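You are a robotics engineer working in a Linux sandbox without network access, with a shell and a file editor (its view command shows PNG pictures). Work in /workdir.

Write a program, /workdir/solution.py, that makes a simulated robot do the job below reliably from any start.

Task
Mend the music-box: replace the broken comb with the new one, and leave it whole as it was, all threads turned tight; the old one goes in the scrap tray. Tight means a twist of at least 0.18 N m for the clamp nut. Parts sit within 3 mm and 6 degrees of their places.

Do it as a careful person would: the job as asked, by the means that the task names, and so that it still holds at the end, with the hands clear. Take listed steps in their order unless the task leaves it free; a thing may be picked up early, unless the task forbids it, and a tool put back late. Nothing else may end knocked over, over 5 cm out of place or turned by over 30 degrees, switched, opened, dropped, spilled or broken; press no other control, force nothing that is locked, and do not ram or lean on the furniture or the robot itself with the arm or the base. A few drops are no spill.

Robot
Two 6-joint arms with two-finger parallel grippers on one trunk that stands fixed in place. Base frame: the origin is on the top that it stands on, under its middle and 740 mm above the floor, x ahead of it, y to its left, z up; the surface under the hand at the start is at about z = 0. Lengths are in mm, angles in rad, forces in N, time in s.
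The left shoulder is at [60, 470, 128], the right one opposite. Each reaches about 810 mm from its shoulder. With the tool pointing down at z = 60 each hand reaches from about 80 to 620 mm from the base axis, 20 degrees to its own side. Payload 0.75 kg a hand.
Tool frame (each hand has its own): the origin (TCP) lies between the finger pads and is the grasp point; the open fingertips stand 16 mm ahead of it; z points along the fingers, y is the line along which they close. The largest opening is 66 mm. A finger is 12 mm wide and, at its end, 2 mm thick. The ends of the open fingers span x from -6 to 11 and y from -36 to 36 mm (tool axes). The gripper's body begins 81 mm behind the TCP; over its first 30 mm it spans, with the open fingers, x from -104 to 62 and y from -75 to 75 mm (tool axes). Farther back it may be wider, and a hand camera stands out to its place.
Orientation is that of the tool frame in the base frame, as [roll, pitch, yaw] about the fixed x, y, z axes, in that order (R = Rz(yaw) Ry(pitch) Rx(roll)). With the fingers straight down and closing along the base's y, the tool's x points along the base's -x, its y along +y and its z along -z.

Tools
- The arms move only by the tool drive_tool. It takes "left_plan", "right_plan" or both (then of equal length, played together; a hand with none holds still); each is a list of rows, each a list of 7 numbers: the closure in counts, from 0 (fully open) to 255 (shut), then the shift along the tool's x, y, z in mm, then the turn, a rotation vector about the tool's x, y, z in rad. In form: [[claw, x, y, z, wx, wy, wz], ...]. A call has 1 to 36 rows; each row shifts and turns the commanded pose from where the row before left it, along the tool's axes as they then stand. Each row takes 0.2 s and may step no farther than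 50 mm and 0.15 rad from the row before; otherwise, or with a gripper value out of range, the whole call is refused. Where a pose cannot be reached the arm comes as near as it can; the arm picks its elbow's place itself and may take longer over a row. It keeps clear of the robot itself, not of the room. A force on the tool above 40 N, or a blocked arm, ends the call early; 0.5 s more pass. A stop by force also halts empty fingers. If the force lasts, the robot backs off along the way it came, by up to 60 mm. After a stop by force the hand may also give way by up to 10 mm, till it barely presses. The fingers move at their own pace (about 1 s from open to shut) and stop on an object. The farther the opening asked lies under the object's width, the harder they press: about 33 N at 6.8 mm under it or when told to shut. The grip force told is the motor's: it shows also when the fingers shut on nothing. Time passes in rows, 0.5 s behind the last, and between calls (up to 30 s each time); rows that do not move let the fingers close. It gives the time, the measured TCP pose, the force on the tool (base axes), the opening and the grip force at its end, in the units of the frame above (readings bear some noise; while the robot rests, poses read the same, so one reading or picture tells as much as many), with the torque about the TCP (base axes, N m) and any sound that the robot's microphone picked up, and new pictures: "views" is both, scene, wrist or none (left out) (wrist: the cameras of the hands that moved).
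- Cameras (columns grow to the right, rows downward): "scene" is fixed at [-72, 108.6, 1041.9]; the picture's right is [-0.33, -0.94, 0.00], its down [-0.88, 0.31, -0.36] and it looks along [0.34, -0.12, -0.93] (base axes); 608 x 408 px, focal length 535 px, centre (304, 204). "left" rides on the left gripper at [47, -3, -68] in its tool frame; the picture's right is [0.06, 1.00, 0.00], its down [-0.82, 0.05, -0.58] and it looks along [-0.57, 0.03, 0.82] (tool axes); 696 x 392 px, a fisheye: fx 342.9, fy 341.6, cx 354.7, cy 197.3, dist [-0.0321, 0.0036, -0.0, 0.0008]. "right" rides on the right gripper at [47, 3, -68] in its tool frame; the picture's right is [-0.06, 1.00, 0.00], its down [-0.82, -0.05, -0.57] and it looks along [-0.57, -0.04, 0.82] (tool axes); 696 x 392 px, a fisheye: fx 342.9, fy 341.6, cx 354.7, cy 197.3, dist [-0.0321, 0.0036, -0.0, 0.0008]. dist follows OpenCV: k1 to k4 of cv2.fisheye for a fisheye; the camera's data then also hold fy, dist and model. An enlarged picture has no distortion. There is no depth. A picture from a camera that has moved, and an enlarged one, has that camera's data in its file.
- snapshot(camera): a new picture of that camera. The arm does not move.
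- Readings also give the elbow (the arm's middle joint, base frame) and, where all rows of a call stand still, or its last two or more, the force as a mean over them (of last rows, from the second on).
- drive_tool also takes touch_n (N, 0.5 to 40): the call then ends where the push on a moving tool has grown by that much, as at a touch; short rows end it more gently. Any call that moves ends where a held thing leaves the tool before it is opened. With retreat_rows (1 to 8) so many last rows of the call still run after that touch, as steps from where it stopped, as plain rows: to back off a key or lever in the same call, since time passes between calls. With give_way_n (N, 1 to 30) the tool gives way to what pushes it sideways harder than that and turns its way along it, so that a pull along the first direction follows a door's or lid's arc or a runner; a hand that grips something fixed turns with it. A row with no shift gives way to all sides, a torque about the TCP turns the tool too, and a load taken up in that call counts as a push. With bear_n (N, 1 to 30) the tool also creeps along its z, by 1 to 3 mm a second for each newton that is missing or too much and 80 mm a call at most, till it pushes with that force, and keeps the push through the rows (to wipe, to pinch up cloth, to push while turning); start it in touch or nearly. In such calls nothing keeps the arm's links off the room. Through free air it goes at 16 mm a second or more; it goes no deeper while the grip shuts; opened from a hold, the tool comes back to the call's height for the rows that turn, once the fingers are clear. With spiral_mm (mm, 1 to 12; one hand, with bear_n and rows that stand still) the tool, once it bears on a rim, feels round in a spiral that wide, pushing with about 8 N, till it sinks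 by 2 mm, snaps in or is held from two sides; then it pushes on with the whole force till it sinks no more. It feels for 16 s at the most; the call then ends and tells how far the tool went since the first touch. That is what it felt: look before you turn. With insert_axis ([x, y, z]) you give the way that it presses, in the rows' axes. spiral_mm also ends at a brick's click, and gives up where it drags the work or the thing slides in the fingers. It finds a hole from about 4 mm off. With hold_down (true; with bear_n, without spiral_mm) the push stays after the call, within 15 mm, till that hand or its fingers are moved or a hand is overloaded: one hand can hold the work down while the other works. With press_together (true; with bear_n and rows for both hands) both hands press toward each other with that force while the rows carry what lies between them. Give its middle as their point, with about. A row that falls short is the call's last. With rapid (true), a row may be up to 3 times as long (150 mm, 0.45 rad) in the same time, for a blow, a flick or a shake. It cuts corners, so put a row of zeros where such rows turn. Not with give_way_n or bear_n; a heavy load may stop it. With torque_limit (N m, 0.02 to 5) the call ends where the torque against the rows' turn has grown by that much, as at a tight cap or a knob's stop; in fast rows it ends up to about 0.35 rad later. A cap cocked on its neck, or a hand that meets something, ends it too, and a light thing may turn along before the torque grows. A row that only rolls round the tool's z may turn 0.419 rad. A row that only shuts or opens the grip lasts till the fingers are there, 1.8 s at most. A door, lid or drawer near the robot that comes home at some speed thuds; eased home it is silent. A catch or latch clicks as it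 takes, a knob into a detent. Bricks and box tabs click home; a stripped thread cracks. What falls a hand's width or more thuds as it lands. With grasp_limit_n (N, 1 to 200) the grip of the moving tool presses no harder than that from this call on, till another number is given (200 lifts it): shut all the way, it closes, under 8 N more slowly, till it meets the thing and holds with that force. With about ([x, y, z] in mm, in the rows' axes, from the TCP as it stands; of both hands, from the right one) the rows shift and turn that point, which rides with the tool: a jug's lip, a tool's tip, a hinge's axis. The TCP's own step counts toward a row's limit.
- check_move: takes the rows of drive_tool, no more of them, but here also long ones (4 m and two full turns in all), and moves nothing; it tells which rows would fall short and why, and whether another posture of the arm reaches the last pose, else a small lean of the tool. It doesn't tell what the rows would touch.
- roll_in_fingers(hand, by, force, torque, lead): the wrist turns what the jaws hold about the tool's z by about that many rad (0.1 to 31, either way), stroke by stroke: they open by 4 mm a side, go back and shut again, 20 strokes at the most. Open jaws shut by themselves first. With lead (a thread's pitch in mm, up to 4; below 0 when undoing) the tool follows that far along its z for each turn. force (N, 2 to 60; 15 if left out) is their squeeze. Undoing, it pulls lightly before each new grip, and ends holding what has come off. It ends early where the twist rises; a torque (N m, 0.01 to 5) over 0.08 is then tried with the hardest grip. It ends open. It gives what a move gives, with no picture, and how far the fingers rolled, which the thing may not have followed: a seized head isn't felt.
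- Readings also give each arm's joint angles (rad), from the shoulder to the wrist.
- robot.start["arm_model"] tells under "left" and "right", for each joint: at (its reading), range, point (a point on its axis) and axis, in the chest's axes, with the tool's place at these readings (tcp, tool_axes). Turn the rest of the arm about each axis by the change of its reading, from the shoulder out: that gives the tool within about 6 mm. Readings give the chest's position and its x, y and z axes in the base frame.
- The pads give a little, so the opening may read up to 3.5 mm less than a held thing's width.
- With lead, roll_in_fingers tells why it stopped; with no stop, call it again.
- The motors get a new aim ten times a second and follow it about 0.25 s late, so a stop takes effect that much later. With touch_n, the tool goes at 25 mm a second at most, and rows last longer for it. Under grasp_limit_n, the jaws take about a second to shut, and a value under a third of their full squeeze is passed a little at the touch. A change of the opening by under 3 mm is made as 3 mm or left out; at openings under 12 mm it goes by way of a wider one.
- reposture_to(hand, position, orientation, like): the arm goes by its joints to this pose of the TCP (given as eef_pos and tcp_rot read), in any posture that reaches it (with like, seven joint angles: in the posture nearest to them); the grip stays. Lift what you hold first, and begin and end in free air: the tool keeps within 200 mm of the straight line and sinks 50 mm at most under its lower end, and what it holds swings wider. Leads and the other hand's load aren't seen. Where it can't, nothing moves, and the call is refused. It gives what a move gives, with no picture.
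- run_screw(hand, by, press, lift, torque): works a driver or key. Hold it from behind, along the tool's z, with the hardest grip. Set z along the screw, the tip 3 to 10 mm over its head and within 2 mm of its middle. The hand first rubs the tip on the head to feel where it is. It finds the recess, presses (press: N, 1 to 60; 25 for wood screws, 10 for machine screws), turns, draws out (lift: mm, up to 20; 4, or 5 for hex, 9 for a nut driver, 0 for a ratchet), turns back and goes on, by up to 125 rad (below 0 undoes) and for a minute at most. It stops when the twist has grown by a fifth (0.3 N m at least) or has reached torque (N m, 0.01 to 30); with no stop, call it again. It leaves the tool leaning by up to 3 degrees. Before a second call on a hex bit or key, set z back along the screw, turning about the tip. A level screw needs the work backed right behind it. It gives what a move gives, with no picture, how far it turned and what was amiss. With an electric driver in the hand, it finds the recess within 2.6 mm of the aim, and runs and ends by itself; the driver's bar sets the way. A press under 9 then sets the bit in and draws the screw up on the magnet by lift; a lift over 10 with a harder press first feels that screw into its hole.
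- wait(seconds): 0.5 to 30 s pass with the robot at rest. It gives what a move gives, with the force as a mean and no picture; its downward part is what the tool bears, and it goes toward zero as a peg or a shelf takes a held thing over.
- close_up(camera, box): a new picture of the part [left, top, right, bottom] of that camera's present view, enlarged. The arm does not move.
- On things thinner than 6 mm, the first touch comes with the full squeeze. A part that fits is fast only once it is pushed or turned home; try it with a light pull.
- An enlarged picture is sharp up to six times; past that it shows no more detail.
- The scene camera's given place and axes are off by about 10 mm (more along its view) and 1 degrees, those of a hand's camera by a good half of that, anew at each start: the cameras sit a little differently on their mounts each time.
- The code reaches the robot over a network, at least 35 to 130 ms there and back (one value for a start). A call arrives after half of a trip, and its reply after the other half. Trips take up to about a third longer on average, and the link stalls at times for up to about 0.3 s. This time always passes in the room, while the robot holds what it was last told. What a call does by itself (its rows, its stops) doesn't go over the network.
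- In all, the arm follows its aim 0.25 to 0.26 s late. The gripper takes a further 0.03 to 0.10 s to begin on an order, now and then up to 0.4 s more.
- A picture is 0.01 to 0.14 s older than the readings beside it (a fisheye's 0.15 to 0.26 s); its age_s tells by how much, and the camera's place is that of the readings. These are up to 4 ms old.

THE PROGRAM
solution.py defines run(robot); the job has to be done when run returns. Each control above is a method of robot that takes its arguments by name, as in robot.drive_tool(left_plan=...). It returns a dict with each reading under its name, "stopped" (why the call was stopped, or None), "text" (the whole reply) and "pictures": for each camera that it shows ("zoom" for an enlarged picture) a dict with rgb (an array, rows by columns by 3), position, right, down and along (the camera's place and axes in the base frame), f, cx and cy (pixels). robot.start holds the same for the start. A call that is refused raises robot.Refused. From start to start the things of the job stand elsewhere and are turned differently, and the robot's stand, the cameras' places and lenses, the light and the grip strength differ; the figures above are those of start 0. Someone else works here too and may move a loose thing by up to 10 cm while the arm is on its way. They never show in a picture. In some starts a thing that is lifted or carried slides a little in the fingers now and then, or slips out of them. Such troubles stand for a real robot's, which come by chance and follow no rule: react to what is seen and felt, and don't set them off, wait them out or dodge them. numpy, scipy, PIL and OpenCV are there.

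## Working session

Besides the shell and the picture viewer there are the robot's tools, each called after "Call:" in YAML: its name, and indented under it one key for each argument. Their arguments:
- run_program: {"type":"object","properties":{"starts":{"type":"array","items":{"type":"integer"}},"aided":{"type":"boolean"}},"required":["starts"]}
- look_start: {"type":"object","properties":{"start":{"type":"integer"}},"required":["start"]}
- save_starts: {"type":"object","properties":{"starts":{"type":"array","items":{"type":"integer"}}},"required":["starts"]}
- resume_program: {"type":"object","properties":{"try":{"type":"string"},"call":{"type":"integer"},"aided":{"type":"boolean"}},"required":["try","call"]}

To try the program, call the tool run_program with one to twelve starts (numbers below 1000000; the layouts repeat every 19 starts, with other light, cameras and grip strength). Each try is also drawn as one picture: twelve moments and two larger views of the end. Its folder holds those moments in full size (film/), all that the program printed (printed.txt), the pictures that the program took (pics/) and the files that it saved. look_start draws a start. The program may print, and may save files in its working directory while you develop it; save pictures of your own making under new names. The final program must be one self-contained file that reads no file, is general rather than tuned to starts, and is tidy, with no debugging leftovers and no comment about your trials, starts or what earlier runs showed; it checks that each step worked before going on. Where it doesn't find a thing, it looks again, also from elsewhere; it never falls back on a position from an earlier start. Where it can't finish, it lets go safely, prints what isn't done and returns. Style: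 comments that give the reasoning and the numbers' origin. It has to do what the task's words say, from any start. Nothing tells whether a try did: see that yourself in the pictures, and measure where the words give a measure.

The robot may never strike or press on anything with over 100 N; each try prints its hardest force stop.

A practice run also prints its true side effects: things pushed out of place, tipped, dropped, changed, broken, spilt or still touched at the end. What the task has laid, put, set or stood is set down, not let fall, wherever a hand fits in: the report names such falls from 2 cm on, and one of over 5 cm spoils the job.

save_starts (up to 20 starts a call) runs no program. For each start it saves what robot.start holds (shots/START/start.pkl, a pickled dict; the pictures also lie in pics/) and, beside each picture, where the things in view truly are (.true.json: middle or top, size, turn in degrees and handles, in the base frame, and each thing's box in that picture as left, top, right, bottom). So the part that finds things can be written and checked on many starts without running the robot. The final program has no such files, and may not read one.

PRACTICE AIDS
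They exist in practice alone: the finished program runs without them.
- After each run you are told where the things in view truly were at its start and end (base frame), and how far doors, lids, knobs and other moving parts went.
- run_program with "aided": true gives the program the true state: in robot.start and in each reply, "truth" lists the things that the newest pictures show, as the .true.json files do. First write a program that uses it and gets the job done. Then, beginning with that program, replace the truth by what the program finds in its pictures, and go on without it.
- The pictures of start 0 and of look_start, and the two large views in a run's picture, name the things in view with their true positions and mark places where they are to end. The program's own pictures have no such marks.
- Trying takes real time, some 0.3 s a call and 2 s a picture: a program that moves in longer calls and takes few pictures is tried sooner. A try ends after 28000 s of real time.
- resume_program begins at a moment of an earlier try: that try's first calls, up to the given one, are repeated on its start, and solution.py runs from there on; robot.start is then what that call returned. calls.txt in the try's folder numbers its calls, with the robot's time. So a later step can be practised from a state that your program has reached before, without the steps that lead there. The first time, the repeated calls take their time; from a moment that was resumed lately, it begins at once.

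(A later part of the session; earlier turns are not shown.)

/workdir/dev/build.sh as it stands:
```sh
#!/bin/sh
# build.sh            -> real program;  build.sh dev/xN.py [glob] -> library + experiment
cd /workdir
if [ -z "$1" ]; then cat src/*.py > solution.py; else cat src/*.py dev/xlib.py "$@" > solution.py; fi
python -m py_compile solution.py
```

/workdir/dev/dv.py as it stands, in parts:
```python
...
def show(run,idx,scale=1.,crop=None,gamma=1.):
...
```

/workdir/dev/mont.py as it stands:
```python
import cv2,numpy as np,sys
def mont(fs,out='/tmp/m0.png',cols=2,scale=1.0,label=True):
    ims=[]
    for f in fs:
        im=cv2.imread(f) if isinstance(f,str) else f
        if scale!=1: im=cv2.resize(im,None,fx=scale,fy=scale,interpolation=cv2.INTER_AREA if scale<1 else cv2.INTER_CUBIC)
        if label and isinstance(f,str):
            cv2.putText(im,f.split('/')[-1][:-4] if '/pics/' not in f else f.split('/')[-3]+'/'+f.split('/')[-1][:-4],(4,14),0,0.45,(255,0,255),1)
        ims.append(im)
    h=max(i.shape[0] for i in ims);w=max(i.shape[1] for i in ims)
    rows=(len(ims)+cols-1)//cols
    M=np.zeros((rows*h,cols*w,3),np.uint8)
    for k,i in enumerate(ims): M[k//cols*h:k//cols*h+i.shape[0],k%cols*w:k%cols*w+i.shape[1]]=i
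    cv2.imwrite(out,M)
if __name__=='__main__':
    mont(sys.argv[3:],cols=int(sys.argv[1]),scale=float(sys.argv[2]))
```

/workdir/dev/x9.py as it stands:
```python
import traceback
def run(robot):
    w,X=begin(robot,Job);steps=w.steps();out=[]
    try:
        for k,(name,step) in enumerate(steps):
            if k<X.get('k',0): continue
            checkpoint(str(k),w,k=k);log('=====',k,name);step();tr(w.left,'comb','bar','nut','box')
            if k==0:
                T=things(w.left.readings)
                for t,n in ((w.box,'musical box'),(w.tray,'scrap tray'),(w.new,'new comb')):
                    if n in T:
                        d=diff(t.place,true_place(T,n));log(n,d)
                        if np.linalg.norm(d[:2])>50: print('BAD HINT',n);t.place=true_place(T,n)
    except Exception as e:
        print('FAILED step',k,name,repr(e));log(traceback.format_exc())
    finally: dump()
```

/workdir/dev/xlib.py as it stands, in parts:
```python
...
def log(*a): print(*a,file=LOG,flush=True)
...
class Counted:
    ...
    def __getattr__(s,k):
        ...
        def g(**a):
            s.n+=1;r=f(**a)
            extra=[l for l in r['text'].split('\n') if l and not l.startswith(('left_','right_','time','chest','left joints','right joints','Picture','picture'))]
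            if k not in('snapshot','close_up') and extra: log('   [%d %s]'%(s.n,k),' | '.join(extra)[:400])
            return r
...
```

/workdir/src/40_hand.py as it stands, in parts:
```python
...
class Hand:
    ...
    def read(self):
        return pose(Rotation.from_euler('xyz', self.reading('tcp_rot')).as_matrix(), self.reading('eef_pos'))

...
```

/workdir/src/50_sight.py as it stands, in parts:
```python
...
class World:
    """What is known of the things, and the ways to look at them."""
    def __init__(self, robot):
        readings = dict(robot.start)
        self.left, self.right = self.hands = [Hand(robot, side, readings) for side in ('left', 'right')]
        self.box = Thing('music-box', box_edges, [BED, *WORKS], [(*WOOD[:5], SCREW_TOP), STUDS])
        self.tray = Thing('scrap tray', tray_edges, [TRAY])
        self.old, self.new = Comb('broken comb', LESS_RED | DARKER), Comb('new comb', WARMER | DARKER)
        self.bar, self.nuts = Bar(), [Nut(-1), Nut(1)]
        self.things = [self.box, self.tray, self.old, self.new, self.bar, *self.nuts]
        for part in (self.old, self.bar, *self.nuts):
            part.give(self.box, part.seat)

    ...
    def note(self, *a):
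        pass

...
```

```bash
cd /workdir
cut -c1-175 runs/019_start0/log.txt | sed 's/music-box/box/; s/   */ /g; s/\[ /[/g' | awk '/===== 5/,0' | grep -v "^ truth" | head -150
```

```text
===== 5 fit the new comb
 #34 t=379 see r new comb 0.91 n=121 d [-8.3 1.7 -0.5 1.6 -0.6 1.1] tcp [54.7 -18.9 151.9] sp [0.71 1.71 0.94]
 #35 t=382 see r new comb 0.75 n=95 d [-1.6 1.5 0.5 -0.6 -0.2 0.6] tcp [66.3 -18.5 65.1] sp [0.15 0.43 0.51]
 #36 t=386 see r new comb 0.84 n=96 d [-0.9 0.4 -0.7 -0.3 0.3 0.6] tcp [68.3 -20.5 29.9] sp [0.43 0.17 0.76]
 #37 t=389 see r new comb 0.81 n=85 d [-0.4 0.1 -0.3 -0. 0.2 0.1] tcp [68.4 -20.5 19.1] sp [0.41 0.13 0.59]
 nestle new comb [5.76 -0.5 -1.88 -0.01 -0. -0.01] F [1.3 0.1 4.1] T [-0.05 0.37 -0.04] z 19.1
 #38 t=392 see r new comb 0.83 n=91 d [-0.1 0.2 0. 0.2 0.1 -0. ] tcp [62.7 -21. 16.9] sp [0.35 0.12 0.52]
 nestle new comb [-0.02 -0.02 0.15 0. -0. 0.01] F [-0.8 -0.6 5.2] T [-0.11 0.33 -0.01] z 16.9
 #39 t=394 held r new comb 0.84 n=77 [-0.2 -0.1 0.8 -0.5 -0. 0.5] gap 24.4
 #40 t=400 held r new comb 0.80 n=80 [-0.3 0. 0.8 -0.2 -0.2 0.5] gap 24.4
 #41 t=406 held r new comb 0.83 n=89 [-0.3 0.1 1. -0.1 -0.6 0.6] gap 24.4
 #41 t=406 see r box 0.71 n=112 d [-0.9 8.4 2.8 -1.6 -2.7 1.3] tcp [121.3 -27.8 124.1] sp [0.48 0.61 0.4 ]
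 #42 t=409 held r new comb 0.84 n=90 [-0.2 0. 0.9 -0.3 -0.8 0.6] gap 24.4
 #42 t=409 see r box 0.74 n=101 d [0.1 -0.7 -3.4 0.7 1. -0.1] tcp [64.1 -37.4 116.9] sp [0.7 0.31 0.44]
 holes new comb [1.42 -1.21 59.82 1.42 -1.14 59.02] F [-3.1 -8.8 -1.8] T [-0.52 0.01 0.08] z 116.9
 #43 t=413 held r new comb 0.82 n=89 [-0.1 0. 0.9 -0.4 -1. 0.6] gap 24.4
 #43 t=413 see r box 0.72 n=89 d [0.8 -0.7 0.5 0.2 0.3 0.1] tcp [60.2 -33.1 91.6] sp [0.43 0.36 0.63]
 holes new comb [-2.61 2.77 34.49 -2.61 3.05 33.67] F [0.6 -0.8 1.8] T [-0.4 0.09 0.04] z 91.6
 #44 t=418 held r new comb 0.77 n=84 [-0. 0. 0.8 -0.1 -1.2 0.6] gap 24.4
 #44 t=418 see r box 0.75 n=95 d [0.1 -0.1 -0.3 -0. 0.1 -0. ] tcp [62.7 -36.2 88.7] sp [0.33 0.21 0.34]
 holes new comb [-0.05 -0.19 30.32 -0.05 -0.22 30.4 ] F [0.2 1.2 1.6] T [-0.46 0.07 0.03] z 88.7
 #45 t=422 held r new comb 0.87 n=94 [-0. 0. 0.8 -0.2 -1.5 0.7] gap 24.4
 #45 t=422 see r box 0.79 n=101 d [0.5 -0.2 0.5 0.1 0.4 0. ] tcp [63. -36.4 77.8] sp [0.26 0.17 0.3 ]
 holes new comb [0.26 -0.37 19.71 0.26 -0.39 19.69] F [0.6 1.8 2. ] T [-0.49 0.06 0.05] z 77.8
 [260 drive_tool] stopped in row 23 (right hand): the force on the tool changed by as much as was asked; the commanded pose now lies on the row's line, as far along as the t
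 #46 t=433 see r box 0.64 n=266 d [0.6 0.3 0.2 -0. 0.6 -0.2] tcp [68.1 -38.7 92.4] sp [0.12 0.11 0.14]
 #46 t=433 part r new comb 0.60 n=73 [-0. 0.2 0.7 0.2 -0.1 -0. ]
CHECKPOINT 6 265
===== 6 put back the bar
 #47 t=438 see r clamp bar 0.86 n=114 d [0.8 1.3 0.2 0.1 -0.3 -1.3] tcp [26.8 4. 154.8] sp [1.7 3.29 1.28]
 #48 t=441 see r clamp bar 0.86 n=114 d [-0.4 -1. 0.4 -0.4 0.5 1.2] tcp [24.8 0.3 68.2] sp [0.25 1.11 0.5 ]
 #49 t=445 see r clamp bar 0.89 n=118 d [-0.3 -0.5 0.5 -0.2 -0. 0.2] tcp [24.6 -1. 31.9] sp [0.1 0.3 0.27]
 #50 t=450 held r clamp bar 0.84 n=98 [-1.5 -0. 0.1 -0.5 0.1 -0.4] gap 21.3
 #51 t=456 held r clamp bar 0.76 n=90 [-1.6 -0. 0.2 -0.3 0.1 -0.4] gap 21.3
 #52 t=460 held r clamp bar 0.49 n=61 [-1.6 -0. 0.4 -0.3 0.1 -0.3] gap 21.3
 #52 t=460 see r box 0.71 n=109 d [2.7 -1. -0.9 0.2 -0.1 -0.2] tcp [120.1 -37. 119.1] sp [0.17 0.74 0.46]
 #53 t=463 held r clamp bar 0.61 n=74 [-1.5 -0. 0.2 -0.2 0.1 -0.3] gap 21.3
 #53 t=463 see r box 0.64 n=56 d [-1.8 2. -1.6 0.4 0.5 -0.6] tcp [22.8 -32.9 120.5] sp [0.3 0.71 1.05]
 holes clamp bar [-1.82 3.64 51.63 -1.83 3.18 50.72] F [-3.7 -10.8 -4.8] T [0.32 -0.08 0.01] z 120.5
 #54 t=468 held r clamp bar 0.57 n=69 [-1.6 -0.1 0.4 -0.4 -0. -0.3] gap 21.3
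 #54 t=468 see r box 0.67 n=58 d [-0.5 -0.7 -0.4 -0. 0.2 0.2] tcp [22.3 -35.2 92.9] sp [0.14 0.46 0.7 ]
 holes clamp bar [-2.14 0.84 23.73 -2.14 0.87 23.46] F [0.5 2. 2.8] T [-0.31 0.13 0.01] z 92.9
 #55 t=472 held r clamp bar 0.57 n=69 [-1.6 -0. 0.3 -0.2 0. -0.3] gap 21.3
 #55 t=472 see r box 0.67 n=58 d [-0.3 -0.1 -0.1 0. -0.1 0.1] tcp [24.1 -36.5 88.9] sp [0.13 0.41 0.62]
 holes clamp bar [-0.3 -0.63 19.2 -0.3 -0.56 19.44] F [-0.6 -3.9 -0.1] T [0.25 -0.05 -0.02] z 88.9
 #56 t=477 held r clamp bar 0.57 n=69 [-1.6 -0.1 0.4 -0.4 0.5 -0.2] gap 21.3
 #56 t=477 see r box 0.66 n=49 d [-0.2 0.1 0.5 0. -0.1 0.1] tcp [23.3 -36. 80. ] sp [0.12 0.38 0.6 ]
 holes clamp bar [-1.15 -0.07 10.86 -1.15 -0.04 10.62] F [0.6 0.4 4.1] T [-0.34 0.14 0.04] z 80.0
 #57 t=488 see r box 0.67 n=253 d [0.3 0.7 0.9 -0.2 -0.3 -0. ] tcp [21.6 -36. 97.5] sp [0.12 0.11 0.26]
 #57 t=488 part r clamp bar 0.63 n=86 [-0.3 0.3 -1.9 -1.2 -2. -0. ]
CHECKPOINT 7 308
===== 7 tighten a nut
 #58 t=495 see r box 0.80 n=406 d [0.6 0.8 0.3 -0.5 -0.4 -0.7] tcp [94.3 -36.4 204.1] sp [0.29 0.46 0.29]
 #58 t=495 part r clamp nut 0.66 n=38 [52.5 -1.4 -33.8 0. -0. 0.3]
 #59 t=498 see r box 0.70 n=305 d [-0.7 -1.4 0.3 -1. 0.3 1. ] tcp [93.7 -37.4 101.1] sp [0.12 0.16 0.19]
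 #59 t=498 part r clamp nut 0.76 n=43 [52.6 -1.4 -33.8 0. -0. 0.3]
 #60 t=502 see r box 0.64 n=160 d [-1.8 -2.8 2.5 0.6 0.3 0.4] tcp [92.4 -39.6 63.3] sp [0.22 0.12 0.16]
 #60 t=502 part r clamp nut 0.49 n=30 [51.8 -1.3 -33.8 0. -0. 0.3]
 #61 t=507 see r box 0.72 n=179 d [0.5 0.4 -0.4 0.1 -0.2 -0. ] tcp [93.8 -37.6 60.8] sp [0.13 0.1 0.13]
 #61 t=507 part r clamp nut 0.63 n=37 [51.9 -1.2 -33.7 0. -0. 0.3]
 #62 t=512 held r clamp nut 0.71 n=30 [-0.1 -0. 3.7 -1. -1.5 0. ] gap 23.7
 #63 t=520 held r clamp nut 0.71 n=30 [-0.1 0. 3.8 -0.9 -1.6 -0. ] gap 23.7
 #64 t=522 held r clamp nut 0.71 n=30 [-0.1 0. 3.8 -0.9 -1.6 -0. ] gap 23.7
 #64 t=522 see r box 0.72 n=286 d [0.9 3.7 -1.9 0.3 0. -0.7] tcp [42.3 -34.1 113.3] sp [0.12 0.18 0.1 ]
 holes clamp nut [0.18 2.07 36.64] F [-3. -8.3 -2.5] T [0.34 -0.14 -0.01] z 113.3
 #65 t=527 held r clamp nut 0.53 n=24 [-0. 0. 3.7 -0.9 -1.6 -0. ] gap 23.7
 #65 t=527 see r box 0.68 n=251 d [-0.8 0.2 0.1 -0.9 -0.1 0.3] tcp [39.6 -34.3 92.5] sp [0.26 0.16 0.12]
 holes clamp nut [-2.47 1.49 15.69] F [-0.3 -1.6 1.9] T [0.03 0.02 -0.02] z 92.5
 #66 t=531 held r clamp nut 0.42 n=20 [-0.1 0. 3.8 -1. -1.5 0. ] gap 23.7
 #66 t=531 see r box 0.65 n=232 d [0.2 0.1 -0. -0.2 -0. -0. ] tcp [42.3 -35.7 87.1] sp [0.21 0.15 0.13]
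 holes clamp nut [0.39 0.12 10.41] F [1.5 2.6 3.6] T [-0.34 0.09 0.05] z 87.1
 #67 t=536 held r clamp nut 0.42 n=20 [0.7 -0.3 2.5 -3.2 -2.7 0. ] gap 23.7
 #67 t=536 see r box 0.67 n=235 d [-0.2 -0.4 0.1 -0.1 -0. 0. ] tcp [41.7 -35.3 83.9] sp [0.2 0.13 0.12]
 holes clamp nut [0.17 0.85 5.91] F [1.1 1.7 11.8] T [-0.52 0.12 0.06] z 83.9
 [345 drive_tool] stops so far: 1, the hardest at 40 N | stopped in row 6 (right hand): the force on the tool passed its limit at 40 N (the readings are from after the stop)
 [346 drive_tool] stops so far: 1, the hardest at 40 N | stopped in row 8 (right hand): the held thing left the tool; the commanded pose is now the measured one
 stroke clamp nut 0 F [-0.9 -1. -1.7] T [0.28 -0.05 -0.02] z 80.5
 [347 drive_tool] stops so far: 1, the hardest at 40 N
 [348 drive_tool] stops so far: 1, the hardest at 40 N
 [349 drive_tool] stops so far: 1, the hardest at 40 N
 [350 drive_tool] stops so far: 1, the hardest at 40 N
 [351 drive_tool] stops so far: 1, the hardest at 40 N
 [352 wait] stops so far: 1, the hardest at 40 N
 #68 t=550 see r box 0.75 n=325 d [1.2 0.1 -0.3 1.1 -0. -0.4] tcp [42.7 -37.4 131.4] sp [0.16 0.2 0.12]
 #68 t=550 part r clamp nut 0.49 n=30 [0.1 0.1 6.1 -0. 0. -0. ]
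CHECKPOINT 8 353
===== 8 tighten a nut
 [354 drive_tool] stops so far: 1, the hardest at 40 N
 [355 drive_tool] stops so far: 1, the hardest at 40 N
 [356 drive_tool] stops so far: 1, the hardest at 40 N
 [357 wait] stops so far: 1, the hardest at 40 N
 #69 t=560 see l box 0.83 n=386 d [-1.5 -5.7 -1.3 -0.4 0.6 -1.1] tcp [-98.4 -41.9 199.1] sp [0.28 0.38 0.26]
 #69 t=560 part l clamp nut 0.68 n=39 [-54.1 -0.5 -33.8 -0. -0. -0.5]
 [359 drive_tool] stops so far: 1, the hardest at 40 N
 [360 wait] stops so far: 1, the hardest at 40 N
 #70 t=564 see l box 0.76 n=258 d [0.3 0.3 -0.2 -0.1 -0.2 0.4] tcp [-94.7 -37.7 91.3] sp [0.16 0.16 0.14]
 #70 t=564 part l clamp nut 0.74 n=42 [-54.2 -0.6 -33.8 -0. -0. -0.5]
 [362 drive_tool] stops so far: 1, the hardest at 40 N
 [363 wait] stops so far: 1, the hardest at 40 N
 #71 t=568 see l box 0.61 n=146 d [0.4 -0.2 -0.2 -0. -0. 0.2] tcp [-96.7 -34.7 59.5] sp [0.13 0.19 0.26]
 #71 t=568 part l clamp nut 0.70 n=40 [-54.2 -0.6 -33.8 -0. 0. -0.5]
 [365 drive_tool] stops so far: 1, the hardest at 40 N
 [366 wait] stops so far: 1, the hardest at 40 N
 #72 t=573 see l box 0.64 n=162 d [-0.2 -0. 0.2 -0.1 -0.1 -0. ] tcp [-95.9 -36.6 62.5] sp [0.14 0.19 0.25]
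 #72 t=573 part l clamp nut 0.72 n=41 [-54.1 -0.5 -33.8 -0. 0. -0.5]
 [368 drive_tool] stops so far: 1, the hardest at 40 N
 [369 drive_tool] stops so far: 1, the hardest at 40 N
 [370 wait] stops so far: 1, the hardest at 40 N
 #73 t=577 held l clamp nut 0.54 n=25 [0.3 -0.2 -0.4 -0.1 0.4 0. ] gap 23.4
 [372 drive_tool] stops so far: 1, the hardest at 40 N
 [373 drive_tool] stops so far: 1, the hardest at 40 N
 [374 wait] stops so far: 1, the hardest at 40 N
 #74 t=585 held l clamp nut 0.52 n=24 [0.8 -0. -0.7 -0.2 -0.2 -0. ] gap 23.4
 [376 drive_tool] stops so far: 1, the hardest at 40 N
 [377 wait] stops so far: 1, the hardest at 40 N
 #75 t=588 held l clamp nut 0.43 n=21 [0.8 0.1 -0.7 -0.1 -0.3 -0. ] gap 23.4
 #75 t=588 see l box 0.79 n=241 d [-0. 0.7 0.6 -0.5 0.4 -0.4] tcp [-43.1 -44.5 122.8] sp [0.24 0.22 0.13]
 holes clamp nut [-0.56 -8.09 41.65] F [-1.3 7.9 -1.8] T [-0.1 0.07 0.02] z 122.8
 [379 drive_tool] stops so far: 1, the hardest at 40 N
 [380 wait] stops so far: 1, the hardest at 40 N
 #76 t=592 held l clamp nut 0.29 n=16 [0.7 -0. -0.5 0. -0.1 0. ] gap 23.4
 #76 t=592 see l box 0.80 n=233 d [0.1 -0.8 -0.7 0.4 -0.1 0.1] tcp [-39.1 -36.1 97. ] sp [0.18 0.14 0.1 ]
 holes clamp nut [3.21 1.01 15.85] F [0.7 -2.4 4.6] T [0.23 0.14 0.01] z 97.0
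 [382 drive_tool] stops so far: 1, the hardest at 40 N
 [383 wait] stops so far: 1, the hardest at 40 N
 #77 t=597 held l clamp nut 0.35 n=18 [0.8 -0.1 -0.6 0.1 -0.1 0. ] gap 23.4
 #77 t=597 see l box 0.78 n=223 d [0.1 0.2 0.4 0. -0. -0.1] tcp [-42.3 -36.6 92.9] sp [0.2 0.13 0.1 ]
 holes clamp nut [-0.27 0.21 11.71] F [0. -1.9 4.7] T [0.22 0.14 0.05] z 92.9
 [385 drive_tool] stops so far: 1, the hardest at 40 N
 [386 wait] stops so far: 1, the hardest at 40 N
 #78 t=600 held l clamp nut 0.43 n=21 [0.3 -0.5 -0.1 -2.7 -0.2 0. ] gap 23.4
 #78 t=600 see l box 0.76 n=205 d [-0.1 0. -0.2 -0.1 0. 0. ] tcp [-41.8 -36.2 87. ] sp [0.21 0.13 0.11]
 holes clamp nut [0.61 0.14 6.4 ] F [0.9 -4.5 6.5] T [0.18 0.15 0.06] z 87.0
 [388 drive_tool] stops so far: 1, the hardest at 40 N
 [389 drive_tool] stops so far: 1, the hardest at 40 N
 stroke clamp nut 0 F [3.2 -5.5 0.1] T [0.26 0.06 0.08] z 85.2
 [390 drive_tool] stops so far: 1, the hardest at 40 N
 [391 drive_tool] stops so far: 1, the hardest at 40 N
 [392 drive_tool] stops so far: 1, the hardest at 40 N
 [393 drive_tool] stops so far: 1, the hardest at 40 N
 stroke clamp nut 1 F [1.9 -6.8 4.9] T [-0.01 0.05 0.05] z 84.0
 [394 drive_tool] stops so far: 1, the hardest at 40 N
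 [395 drive_tool] stops so far: 1, the hardest at 40 N
 [396 drive_tool] stops so far: 1, the hardest at 40 N
 [397 drive_tool] stops so far: 1, the hardest at 40 N
 stroke clamp nut 2 F [1.1 -5.3 1.4] T [0.12 0.01 0.02] z 83.1
 [398 drive_tool] stops so far: 1, the hardest at 40 N
 [399 drive_tool] stops so far: 1, the hardest at 40 N
 [400 drive_tool] stops so far: 1, the hardest at 40 N
 [401 drive_tool] stops so far: 1, the hardest at 40 N
```

```bash
cd /workdir && python - <<'E'
s=open('/workdir/dev/xlib.py').read()
s=s.replace("('left_','right_','time','chest',","('stops so far','left_','right_','time','chest',")
s=s.replace("' | '.join(extra)[:400])","' | '.join(extra).replace('the commanded pose','CP').replace('the force on the tool changed by as much as was asked','TOUCH')[:170])")
open('/workdir/dev/xlib.py','w').write(s)
E
cat > dev/lg.sh <<'E'
#!/bin/sh
# lg.sh RUN FROM TO : compact log of steps FROM..TO
awk "/===== $2/{p=1} /===== $(($3+1))/{p=0} p" /workdir/runs/$1/log.txt | sed 's/music-box/box/; s/clamp //; s/   */ /g; s/\[ /[/g; s/ sp \[.*//; s/stops so far: [0-9]*, the hardest at [0-9]* N//; s/-0\. /0 /g; s/\. / /g' | grep -vE '^ truth|^CHECK|^ \[[0-9]+ [a-z_]+\] *$' | cut -c1-160
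E
chmod +x dev/lg.sh; dev/lg.sh 019_start0 8 8 | tail -12; grep -v "^ *\[" runs/019_start0/printed.txt | tail -5
cat > /tmp/a.py <<'E'
exec(open('dev/dv.py').read())
ims=show('019_start0',[62,66,76,78],3,(215,70,495,280))
cv2.imwrite('/tmp/m0.png',np.vstack([np.hstack(ims[:2]),np.hstack(ims[2:])]))
E
python /tmp/a.py
```

```text
 stroke nut 0 F [3.2 -5.5 0.1] T [0.26 0.06 0.08] z 85.2
 stroke nut 1 F [1.9 -6.8 4.9] T [-0.01 0.05 0.05] z 84.0
 stroke nut 2 F [1.1 -5.3 1.4] T [0.12 0.01 0.02] z 83.1
 stroke nut 3 F [0.3 -2.3 2.1] T [-0.08 0.04 0.06] z 82.0
 stroke nut 4 F [1.4 -5.9 1.4] T [-0.16 0.05 0.05] z 81.2
 stroke nut 5 F [0.5 -4 3.9] T [-0.27 0.01 0.09] z 80.9
 stroke nut 6 F [0.2 -1.2 -0.2] T [-0.37 0.04 0.07] z 80.3
 stroke nut 7 F [-1.1 5 0.3] T [-0.52 0.07 0.04] z 80.5
 [421 drive_tool]  | stopped in row 10 (left hand): the torque grew by the amount asked; the commanded pose is now the measured one
 stroke nut 8 F [-2.5 9.9 0.1] T [-0.21 -0.11 -0.18] z 80.6
 #79 t=690 see l box 0.77 n=284 d [0.5 -0.3 0 0.1 0.1 0.1] tcp [-39.2 -35.8 126.7]
 #79 t=690 part l nut 0.42 n=27 [0.2 0.1 0.5 0 0 0 ]
```

View /tmp/m0.png

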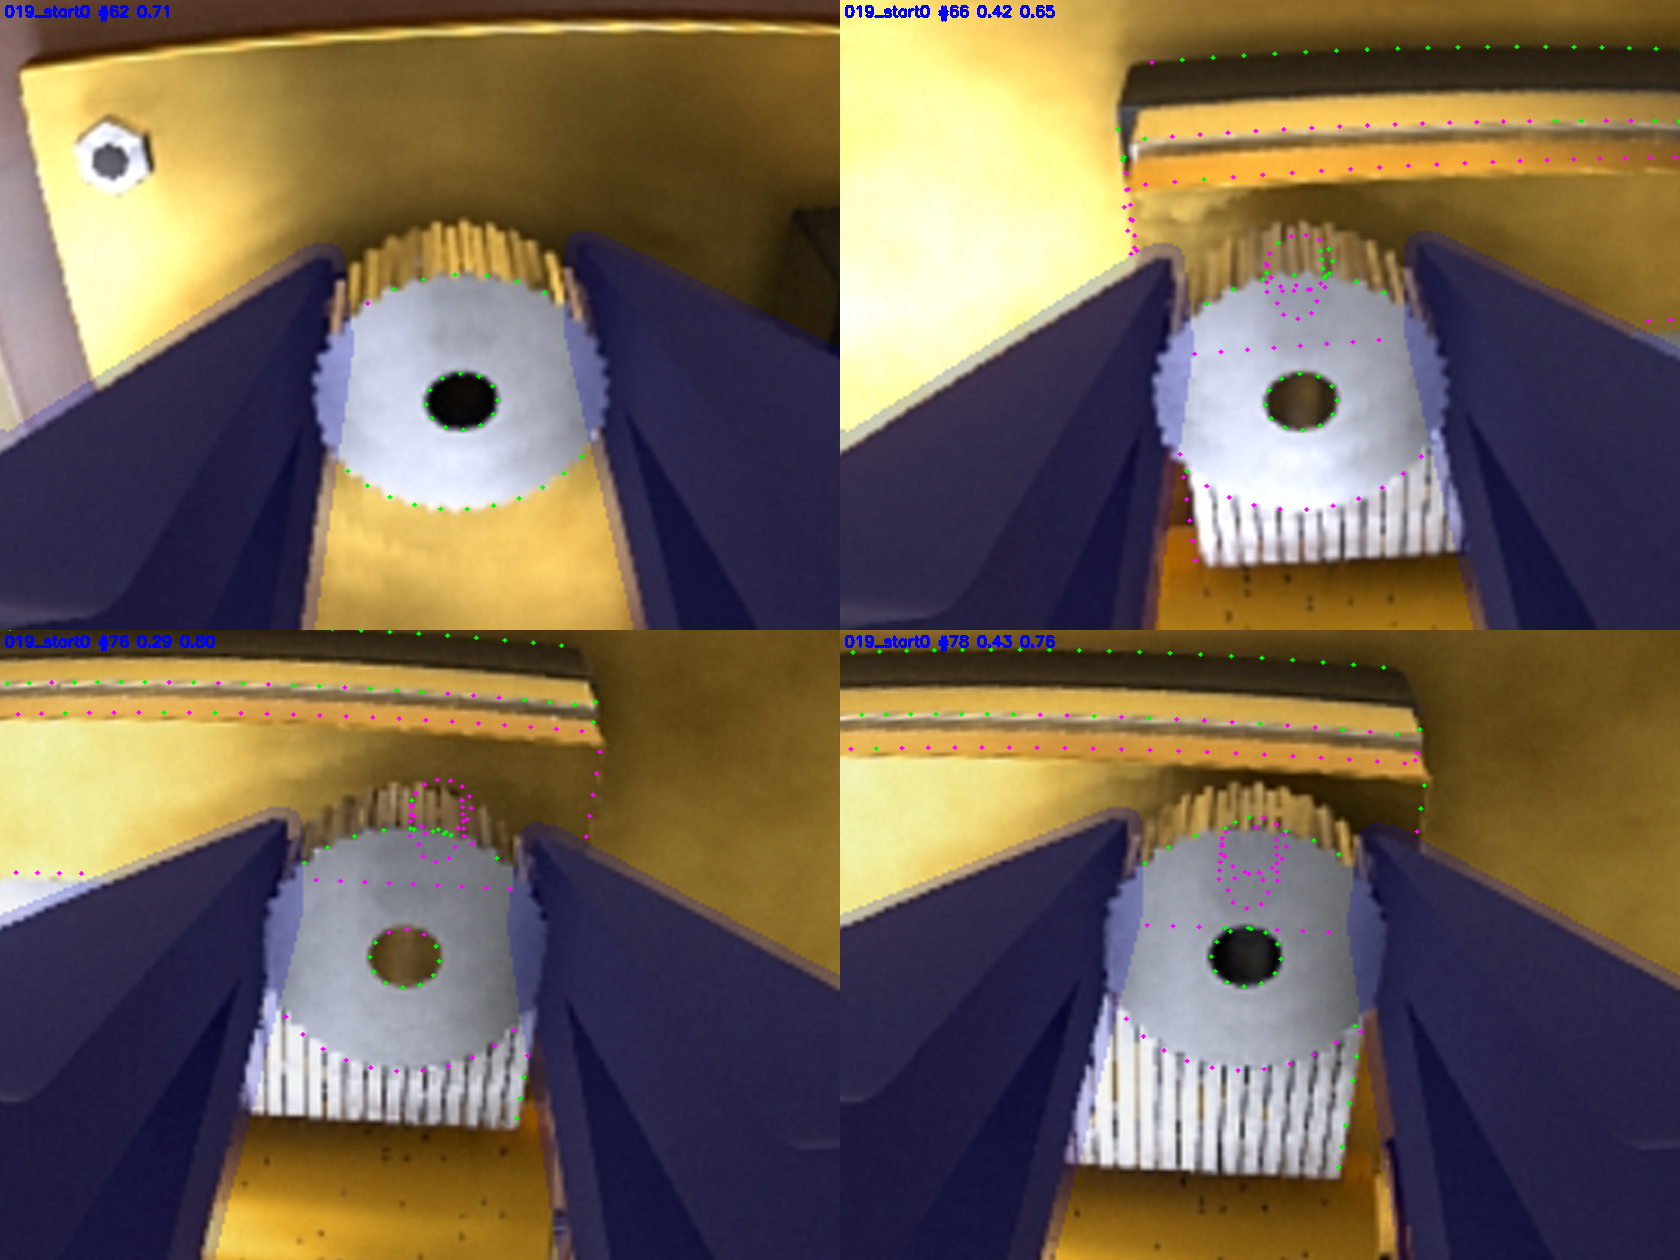

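```bash
cd /workdir && dev/lg.sh 019_start13 1 1 | head -22; echo; dev/lg.sh 019_start5 4 4 | head -20; echo;  dev/lg.sh 019_start8 5 5 | grep -v "held" | head -42; dev/lg.sh 019_start8 5 5 | grep "held" | awk 'NR%4==1'
```

```text
===== 1 undo a nut
 #0 t=23 see l box 0.68 n=246 d [4.7 4.5 -0.2 1.6 -1.4 0.8] tcp [-35.1 -31.3 193.3]
 #0 t=23 part l nut 0.63 n=37 [0.1 -0.1 0.2 0 0 0 ]
 #1 t=26 see l box 0.65 n=239 d [0.3 -0.4 0.3 0.2 0 0.1] tcp [-42.6 -36.3 125.4]
 #1 t=26 part l nut 0.74 n=42 [0.1 -0.1 0.2 0 0 0 ]
 #2 t=31 see l box 0.62 n=184 d [-0.2 -0.2 -0.2 0.5 0 0.3] tcp [-44.7 -35.6 99.4]
 #2 t=31 part l nut 0.74 n=42 [0.1 -0.3 0.3 0 0 0 ]
 #3 t=36 see l box 0.64 n=192 d [0.2 0 0.1 0 0.1 0 ] tcp [-41 -35.4 99 ]
 #3 t=36 part l nut 0.70 n=40 [0.1 -0.2 0.2 0 0 0 ]
 #4 t=113 held l nut 0.50 n=23 [-1.2 0.2 6 2.3 -0.7 0 ] gap 23.9
 #5 t=123 held l nut 0.45 n=21 [-1.2 0.2 6.1 2.3 -0.7 0 ] gap 23.9
 #5 t=123 see l box 0.54 n=166 d [-0.9 -0.1 0.8 0.3 0 0.1] tcp [-95 -33.1 106.9]
 #6 t=127 held l nut 0.45 n=21 [-1.1 0.3 6.1 4.9 -2.8 0 ] gap 23.9
 #6 t=127 see l box 0.67 n=243 d [0.5 -0.4 -0.6 -0.4 0.2 -0.3] tcp [-1 -27.5 207.6]
 #7 t=131 held l nut 0.53 n=24 [-1.3 0.2 6.3 4.8 -2.5 0 ] gap 23.9
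 #7 t=131 see l box 0.47 n=115 d [-1.9 0.3 1.1 0.7 -0.2 0.5] tcp [-98 -33.5 85 ]
 #8 t=136 held l nut 0.42 n=20 [-1.1 0.3 6.2 5 -2.8 0 ] gap 23.9
 #8 t=136 see l box 0.68 n=240 d [-0.5 0.1 0.2 -0.1 -0.1 0.1] tcp [-2 -27.4 202.8]
 #9 t=140 held l nut 0.50 n=23 [-1.4 0.2 6.4 4.8 -2.4 0 ] gap 23.9
 #9 t=140 see l box 0.45 n=111 d [-2.5 1.6 0.5 -1.2 -1.7 -0.6] tcp [-96.6 -32.7 80 ]
 #10 t=145 held l nut 0.42 n=20 [-1.1 0.3 6.2 5 -2.9 0 ] gap 23.9
 #10 t=145 see l box 0.69 n=239 d [0.2 -0.1 -0.1 0 0 -0.1] tcp [-1.9 -26.2 205.9]

===== 4 scrap the broken comb
 #25 t=313 see l box 0.83 n=413 d [-10.8 -0.1 0.9 0.7 0.4 -1.1] tcp [-131.5 -35.1 201.1]
 #25 t=313 part l broken comb 0.70 n=88 [0 0.1 -0.1 0 -0.3 0 ]
 #26 t=317 see l box 0.74 n=302 d [0.1 1.4 -1.1 -0.2 -0.2 0.2] tcp [-67.3 -33.5 102.6]
 #26 t=317 part l broken comb 0.64 n=79 [0 -0.1 0 0 -0.1 0 ]
 #27 t=321 see l box 0.70 n=263 d [-0.1 0.3 0.3 0 0.1 0 ] tcp [-68.7 -37.8 72.8]
 #27 t=321 part l broken comb 0.57 n=68 [0 0 -0.1 0.4 0.1 0.2]
 #28 t=325 see l box 0.69 n=274 d [0.1 0 -0.2 0 0 0 ] tcp [-68 -37.4 74.2]
 #28 t=325 part l broken comb 0.61 n=72 [0 -0.1 0 0.2 0 0.3]
 #29 t=328 see l box 0.72 n=202 d [-0.1 0 0.3 -0.1 -0.1 0.2] tcp [-67.1 -34.8 61.9]
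 #29 t=328 part l broken comb 0.62 n=74 [0 -0.1 -0.1 -0.1 0 0.1]
 nestle broken comb [4.57 1.34 -2.76 0 -0.01 -0.01] F [0.6 -0.7 2.9] T [0.31 0.04 -0.04] z 61.9
 #30 t=331 see l box 0.62 n=187 d [0.2 -0.2 -0.3 -0.2 0 0 ] tcp [-60.8 -35.8 61.2]
 #30 t=331 part l broken comb 0.60 n=71 [0 -0.2 0.6 -0.3 0.5 -0.1]
 nestle broken comb [-1.67 0.18 -1.08 0 -0.01 -0.01] F [-3.9 13.1 0.1] T [-0.28 -0.18 0.02] z 61.2
Traceback (most recent call last):
 File "solution.py", line 1343, in run
 checkpoint(str(k),w,k=k);log('=====',k,name);step();tr(w.left,'comb','bar','nut','box')
 ~~~~^^
 File "solution.py", line 1271, in <lambda>

===== 5 fit the new comb
 #40 t=404 see r new comb 0.87 n=118 d [4.7 1.5 3.2 0.1 -1 1.4] tcp [70 -20.9 156 ]
 #41 t=407 see r new comb 0.87 n=107 d [-0.6 1.4 -1.5 -0.6 0.9 1.2] tcp [66.9 -19 60 ]
 #42 t=411 see r new comb 0.81 n=97 d [-1.6 0.2 -0.7 0.1 0.4 0.3] tcp [65.2 -19.4 28.6]
 #43 t=416 see r new comb 0.85 n=103 d [-0.1 -0.5 -0.3 0.1 0 0 ] tcp [68.3 -20.3 32.9]
 #44 t=419 see r new comb 0.87 n=105 d [-0.4 0.3 -0.3 0.1 0.2 0.1] tcp [67.9 -20.9 21.7]
 nestle new comb [5.34 -0.08 -4.47 0 0 0 ] F [0.7 0.5 4.6] T [-0.19 0.29 -0.03] z 21.7
 #45 t=422 see r new comb 0.87 n=104 d [0.2 0.4 -0.1 0.1 0.2 -0.3] tcp [62.8 -21.1 16.1]
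 nestle new comb [0.07 0.12 0.92 0.01 0 0.01] F [1.4 -2.3 9 ] T [-0.16 0.32 -0.08] z 16.1
 #46 t=425 see r new comb 0.84 n=101 d [2.5 -1.1 -0.2 0 0.1 -1.3] tcp [62.1 -20.6 16.7]
 nestle new comb [-0.65 -0.37 0.29 0 0 0.02] F [-3 -3.2 -2.2] T [0.22 -0.28 0.01] z 16.7
 #49 t=436 see r box 0.78 n=104 d [3.3 2.4 2.6 -0.5 -2.6 1.1] tcp [125 -31.4 124.9]
 #50 t=440 see r box 0.78 n=83 d [2.6 -2 -3.1 1.2 2.2 -0.5] tcp [64.1 -36.3 116.4]
 holes new comb [1.18 0.37 61.3 1.13 -0.11 58.49] F [-3.2 -10.1 -3.9] T [-0.15 -0.03 0.06] z 116.4
 #51 t=444 see r box 0.72 n=67 d [0.1 -0.6 -1.1 0.3 0.3 0.3] tcp [59.8 -38.2 88.9]
 holes new comb [-2.61 -3.13 30.84 -2.61 -2.54 30.53] F [1.2 1.3 0.8] T [-0.45 0.27 0.02] z 88.9
 #52 t=448 see r box 0.75 n=73 d [0.2 -0.2 0.6 0.2 -0.2 0 ] tcp [63.1 -36.4 87.4]
 holes new comb [0.96 -0.22 28 0.95 -0.44 28.82] F [1.2 2.4 0.9] T [-0.49 0.17 0.07] z 87.4
 #53 t=453 see r box 0.75 n=70 d [0.2 0 -0.1 0.1 0 -0.1] tcp [62.7 -35.7 89.8]
 holes new comb [0.72 -0.04 29.93 0.71 0.16 31.17] F [-0.8 -3.1 -0.7] T [-0.39 0.25 -0.03] z 89.8
 [283 drive_tool] stopped in row 10 (right hand): the force on the tool changed by as much as was asked; the commanded pose now lies on the row's line, as far a
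 #54 t=456 see r box 0.73 n=66 d [-0.1 -0.2 0 0 0 0.1] tcp [62.2 -35.3 85.4]
 holes new comb [0.03 0.05 25.94 0.03 0.51 26.75] F [-1.4 -4 -2.1] T [0.12 -0.12 -0.03] z 85.4
 #55 t=461 see r box 0.75 n=68 d [0.1 -0.1 -0.3 0 0 -0.1] tcp [62 -35.6 94 ]
 holes new comb [-0.19 0.51 34.8 -0.19 0.33 35.47] F [1.1 3.3 -10 ] T [0.1 -0.13 0.03] z 94.0
 #56 t=466 see r box 0.74 n=67 d [0 0.2 0.3 -0.1 -0.1 -0.1] tcp [58.8 -34.1 100.4]
 holes new comb [-3.8 1.52 43.12 -3.8 1.74 42.2 ] F [2.9 6 -0.6] T [-0.46 0.27 0.02] z 100.4
 #57 t=470 see r box 0.73 n=63 d [-0.1 -0.1 -0.2 0 0.1 0.2] tcp [63.2 -35.8 88.3]
 holes new comb [0.69 0.04 30.43 0.68 -0.01 30 ] F [2.4 4.4 -0.1] T [-0.5 0.11 0.02] z 88.3
 [296 drive_tool] stopped in row 11 (right hand): the force on the tool changed by as much as was asked; the commanded pose now lies on the row's line, as far a
 #58 t=474 see r box 0.72 n=62 d [0 0 -0.2 -0.1 0 0.1] tcp [62.8 -35.7 84.1]
 holes new comb [0.16 -0.07 26.56 0.15 0.06 25.84] F [-1.2 -4 -2.6] T [0.1 -0.13 -0.01] z 84.1
 #59 t=479 see r box 0.73 n=66 d [0.2 0.2 0.1 -0.2 -0.1 -0.1] tcp [61.5 -35.1 93.3]
 holes new comb [-0.84 1.06 34.64 -0.84 0.67 35.02] F [1.3 2.8 -9.9] T [0.22 0.01 0.01] z 93.3
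 #60 t=483 see r box 0.73 n=63 d [-0.2 -0.1 -0.2 0.1 0.1 0 ] tcp [60.3 -34.9 97.4]
 holes new comb [-2.47 0.26 40.89 -2.48 0.8 39.47] F [1.5 3.6 -2.3] T [-0.16 -0.04 0.03] z 97.4
 #61 t=487 see r box 0.70 n=60 d [0 -0.2 0.2 0.1 -0.1 0 ] tcp [61.7 -35 94.8]
 holes new comb [-0.93 0.61 37.56 -0.93 0.84 36.7 ] F [-1.2 -0.8 1.6] T [-0.5 0.23 0.06] z 94.8
 #62 t=491 see r box 0.73 n=66 d [-0.2 0 -0.2 0.1 0 0 ] tcp [62.5 -37 87.3]
 holes new comb [0.03 -1.36 28.32 0.02 -1.1 28.82] F [-0.7 -2.6 0.5] T [-0.35 0.06 0.02] z 87.3
 #63 t=496 see r box 0.78 n=71 d [0.2 0.3 0 -0.2 0 0.1] tcp [63 -37.6 86.4]
 holes new comb [0.56 -1.82 26.78 0.56 -1.81 27.75] F [2.1 4.3 -0.9] T [-0.46 0.28 0.02] z 86.4
 #47 t=427 held r new comb 0.79 n=90 [-0.5 0.5 0 0.2 -0.2 1.7] gap 24.8
 #51 t=444 held r new comb 0.85 n=94 [-0.4 -0.3 0.5 -0.4 -1.3 0.9] gap 24.5
 #55 t=461 held r new comb 0.86 n=94 [-0.4 -0.1 0.6 -0.4 -2.2 1 ] gap 24.5
 #59 t=479 held r new comb 0.84 n=92 [-0.3 -0.3 0.8 -0.4 -3.2 0.9] gap 24.5
 #63 t=496 held r new comb 0.83 n=91 [-0.1 -0.1 0.6 -0.3 -3.8 0.9] gap 24.5
 #67 t=513 held r new comb 0.83 n=91 [0.1 -0.2 0.6 -0.3 -4.4 0.6] gap 24.5
 #71 t=530 held r new comb 0.84 n=93 [0.2 -0.2 0.6 -0.3 -4.9 0.5] gap 24.5
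 #75 t=545 held r new comb 0.84 n=93 [0.3 -0.4 0.6 -0.5 -5.4 0.2] gap 24.5
```

```bash
cd /workdir && cat > /tmp/a.py <<'E'
exec(open('dev/dv.py').read())
c=(30,0,680,330)
ims=show('019_start8',[49,58],1.4,c)+show('019_start13',[7,2],1.4,c)+show('019_start5',[30],1.4,c)+show('019_start0',[55],1.4,c)
cv2.imwrite('/tmp/m0.png',np.vstack([np.hstack(ims[i:i+2]) for i in (0,2,4)]))
E
python /tmp/a.py
```

```text
(no output)
```

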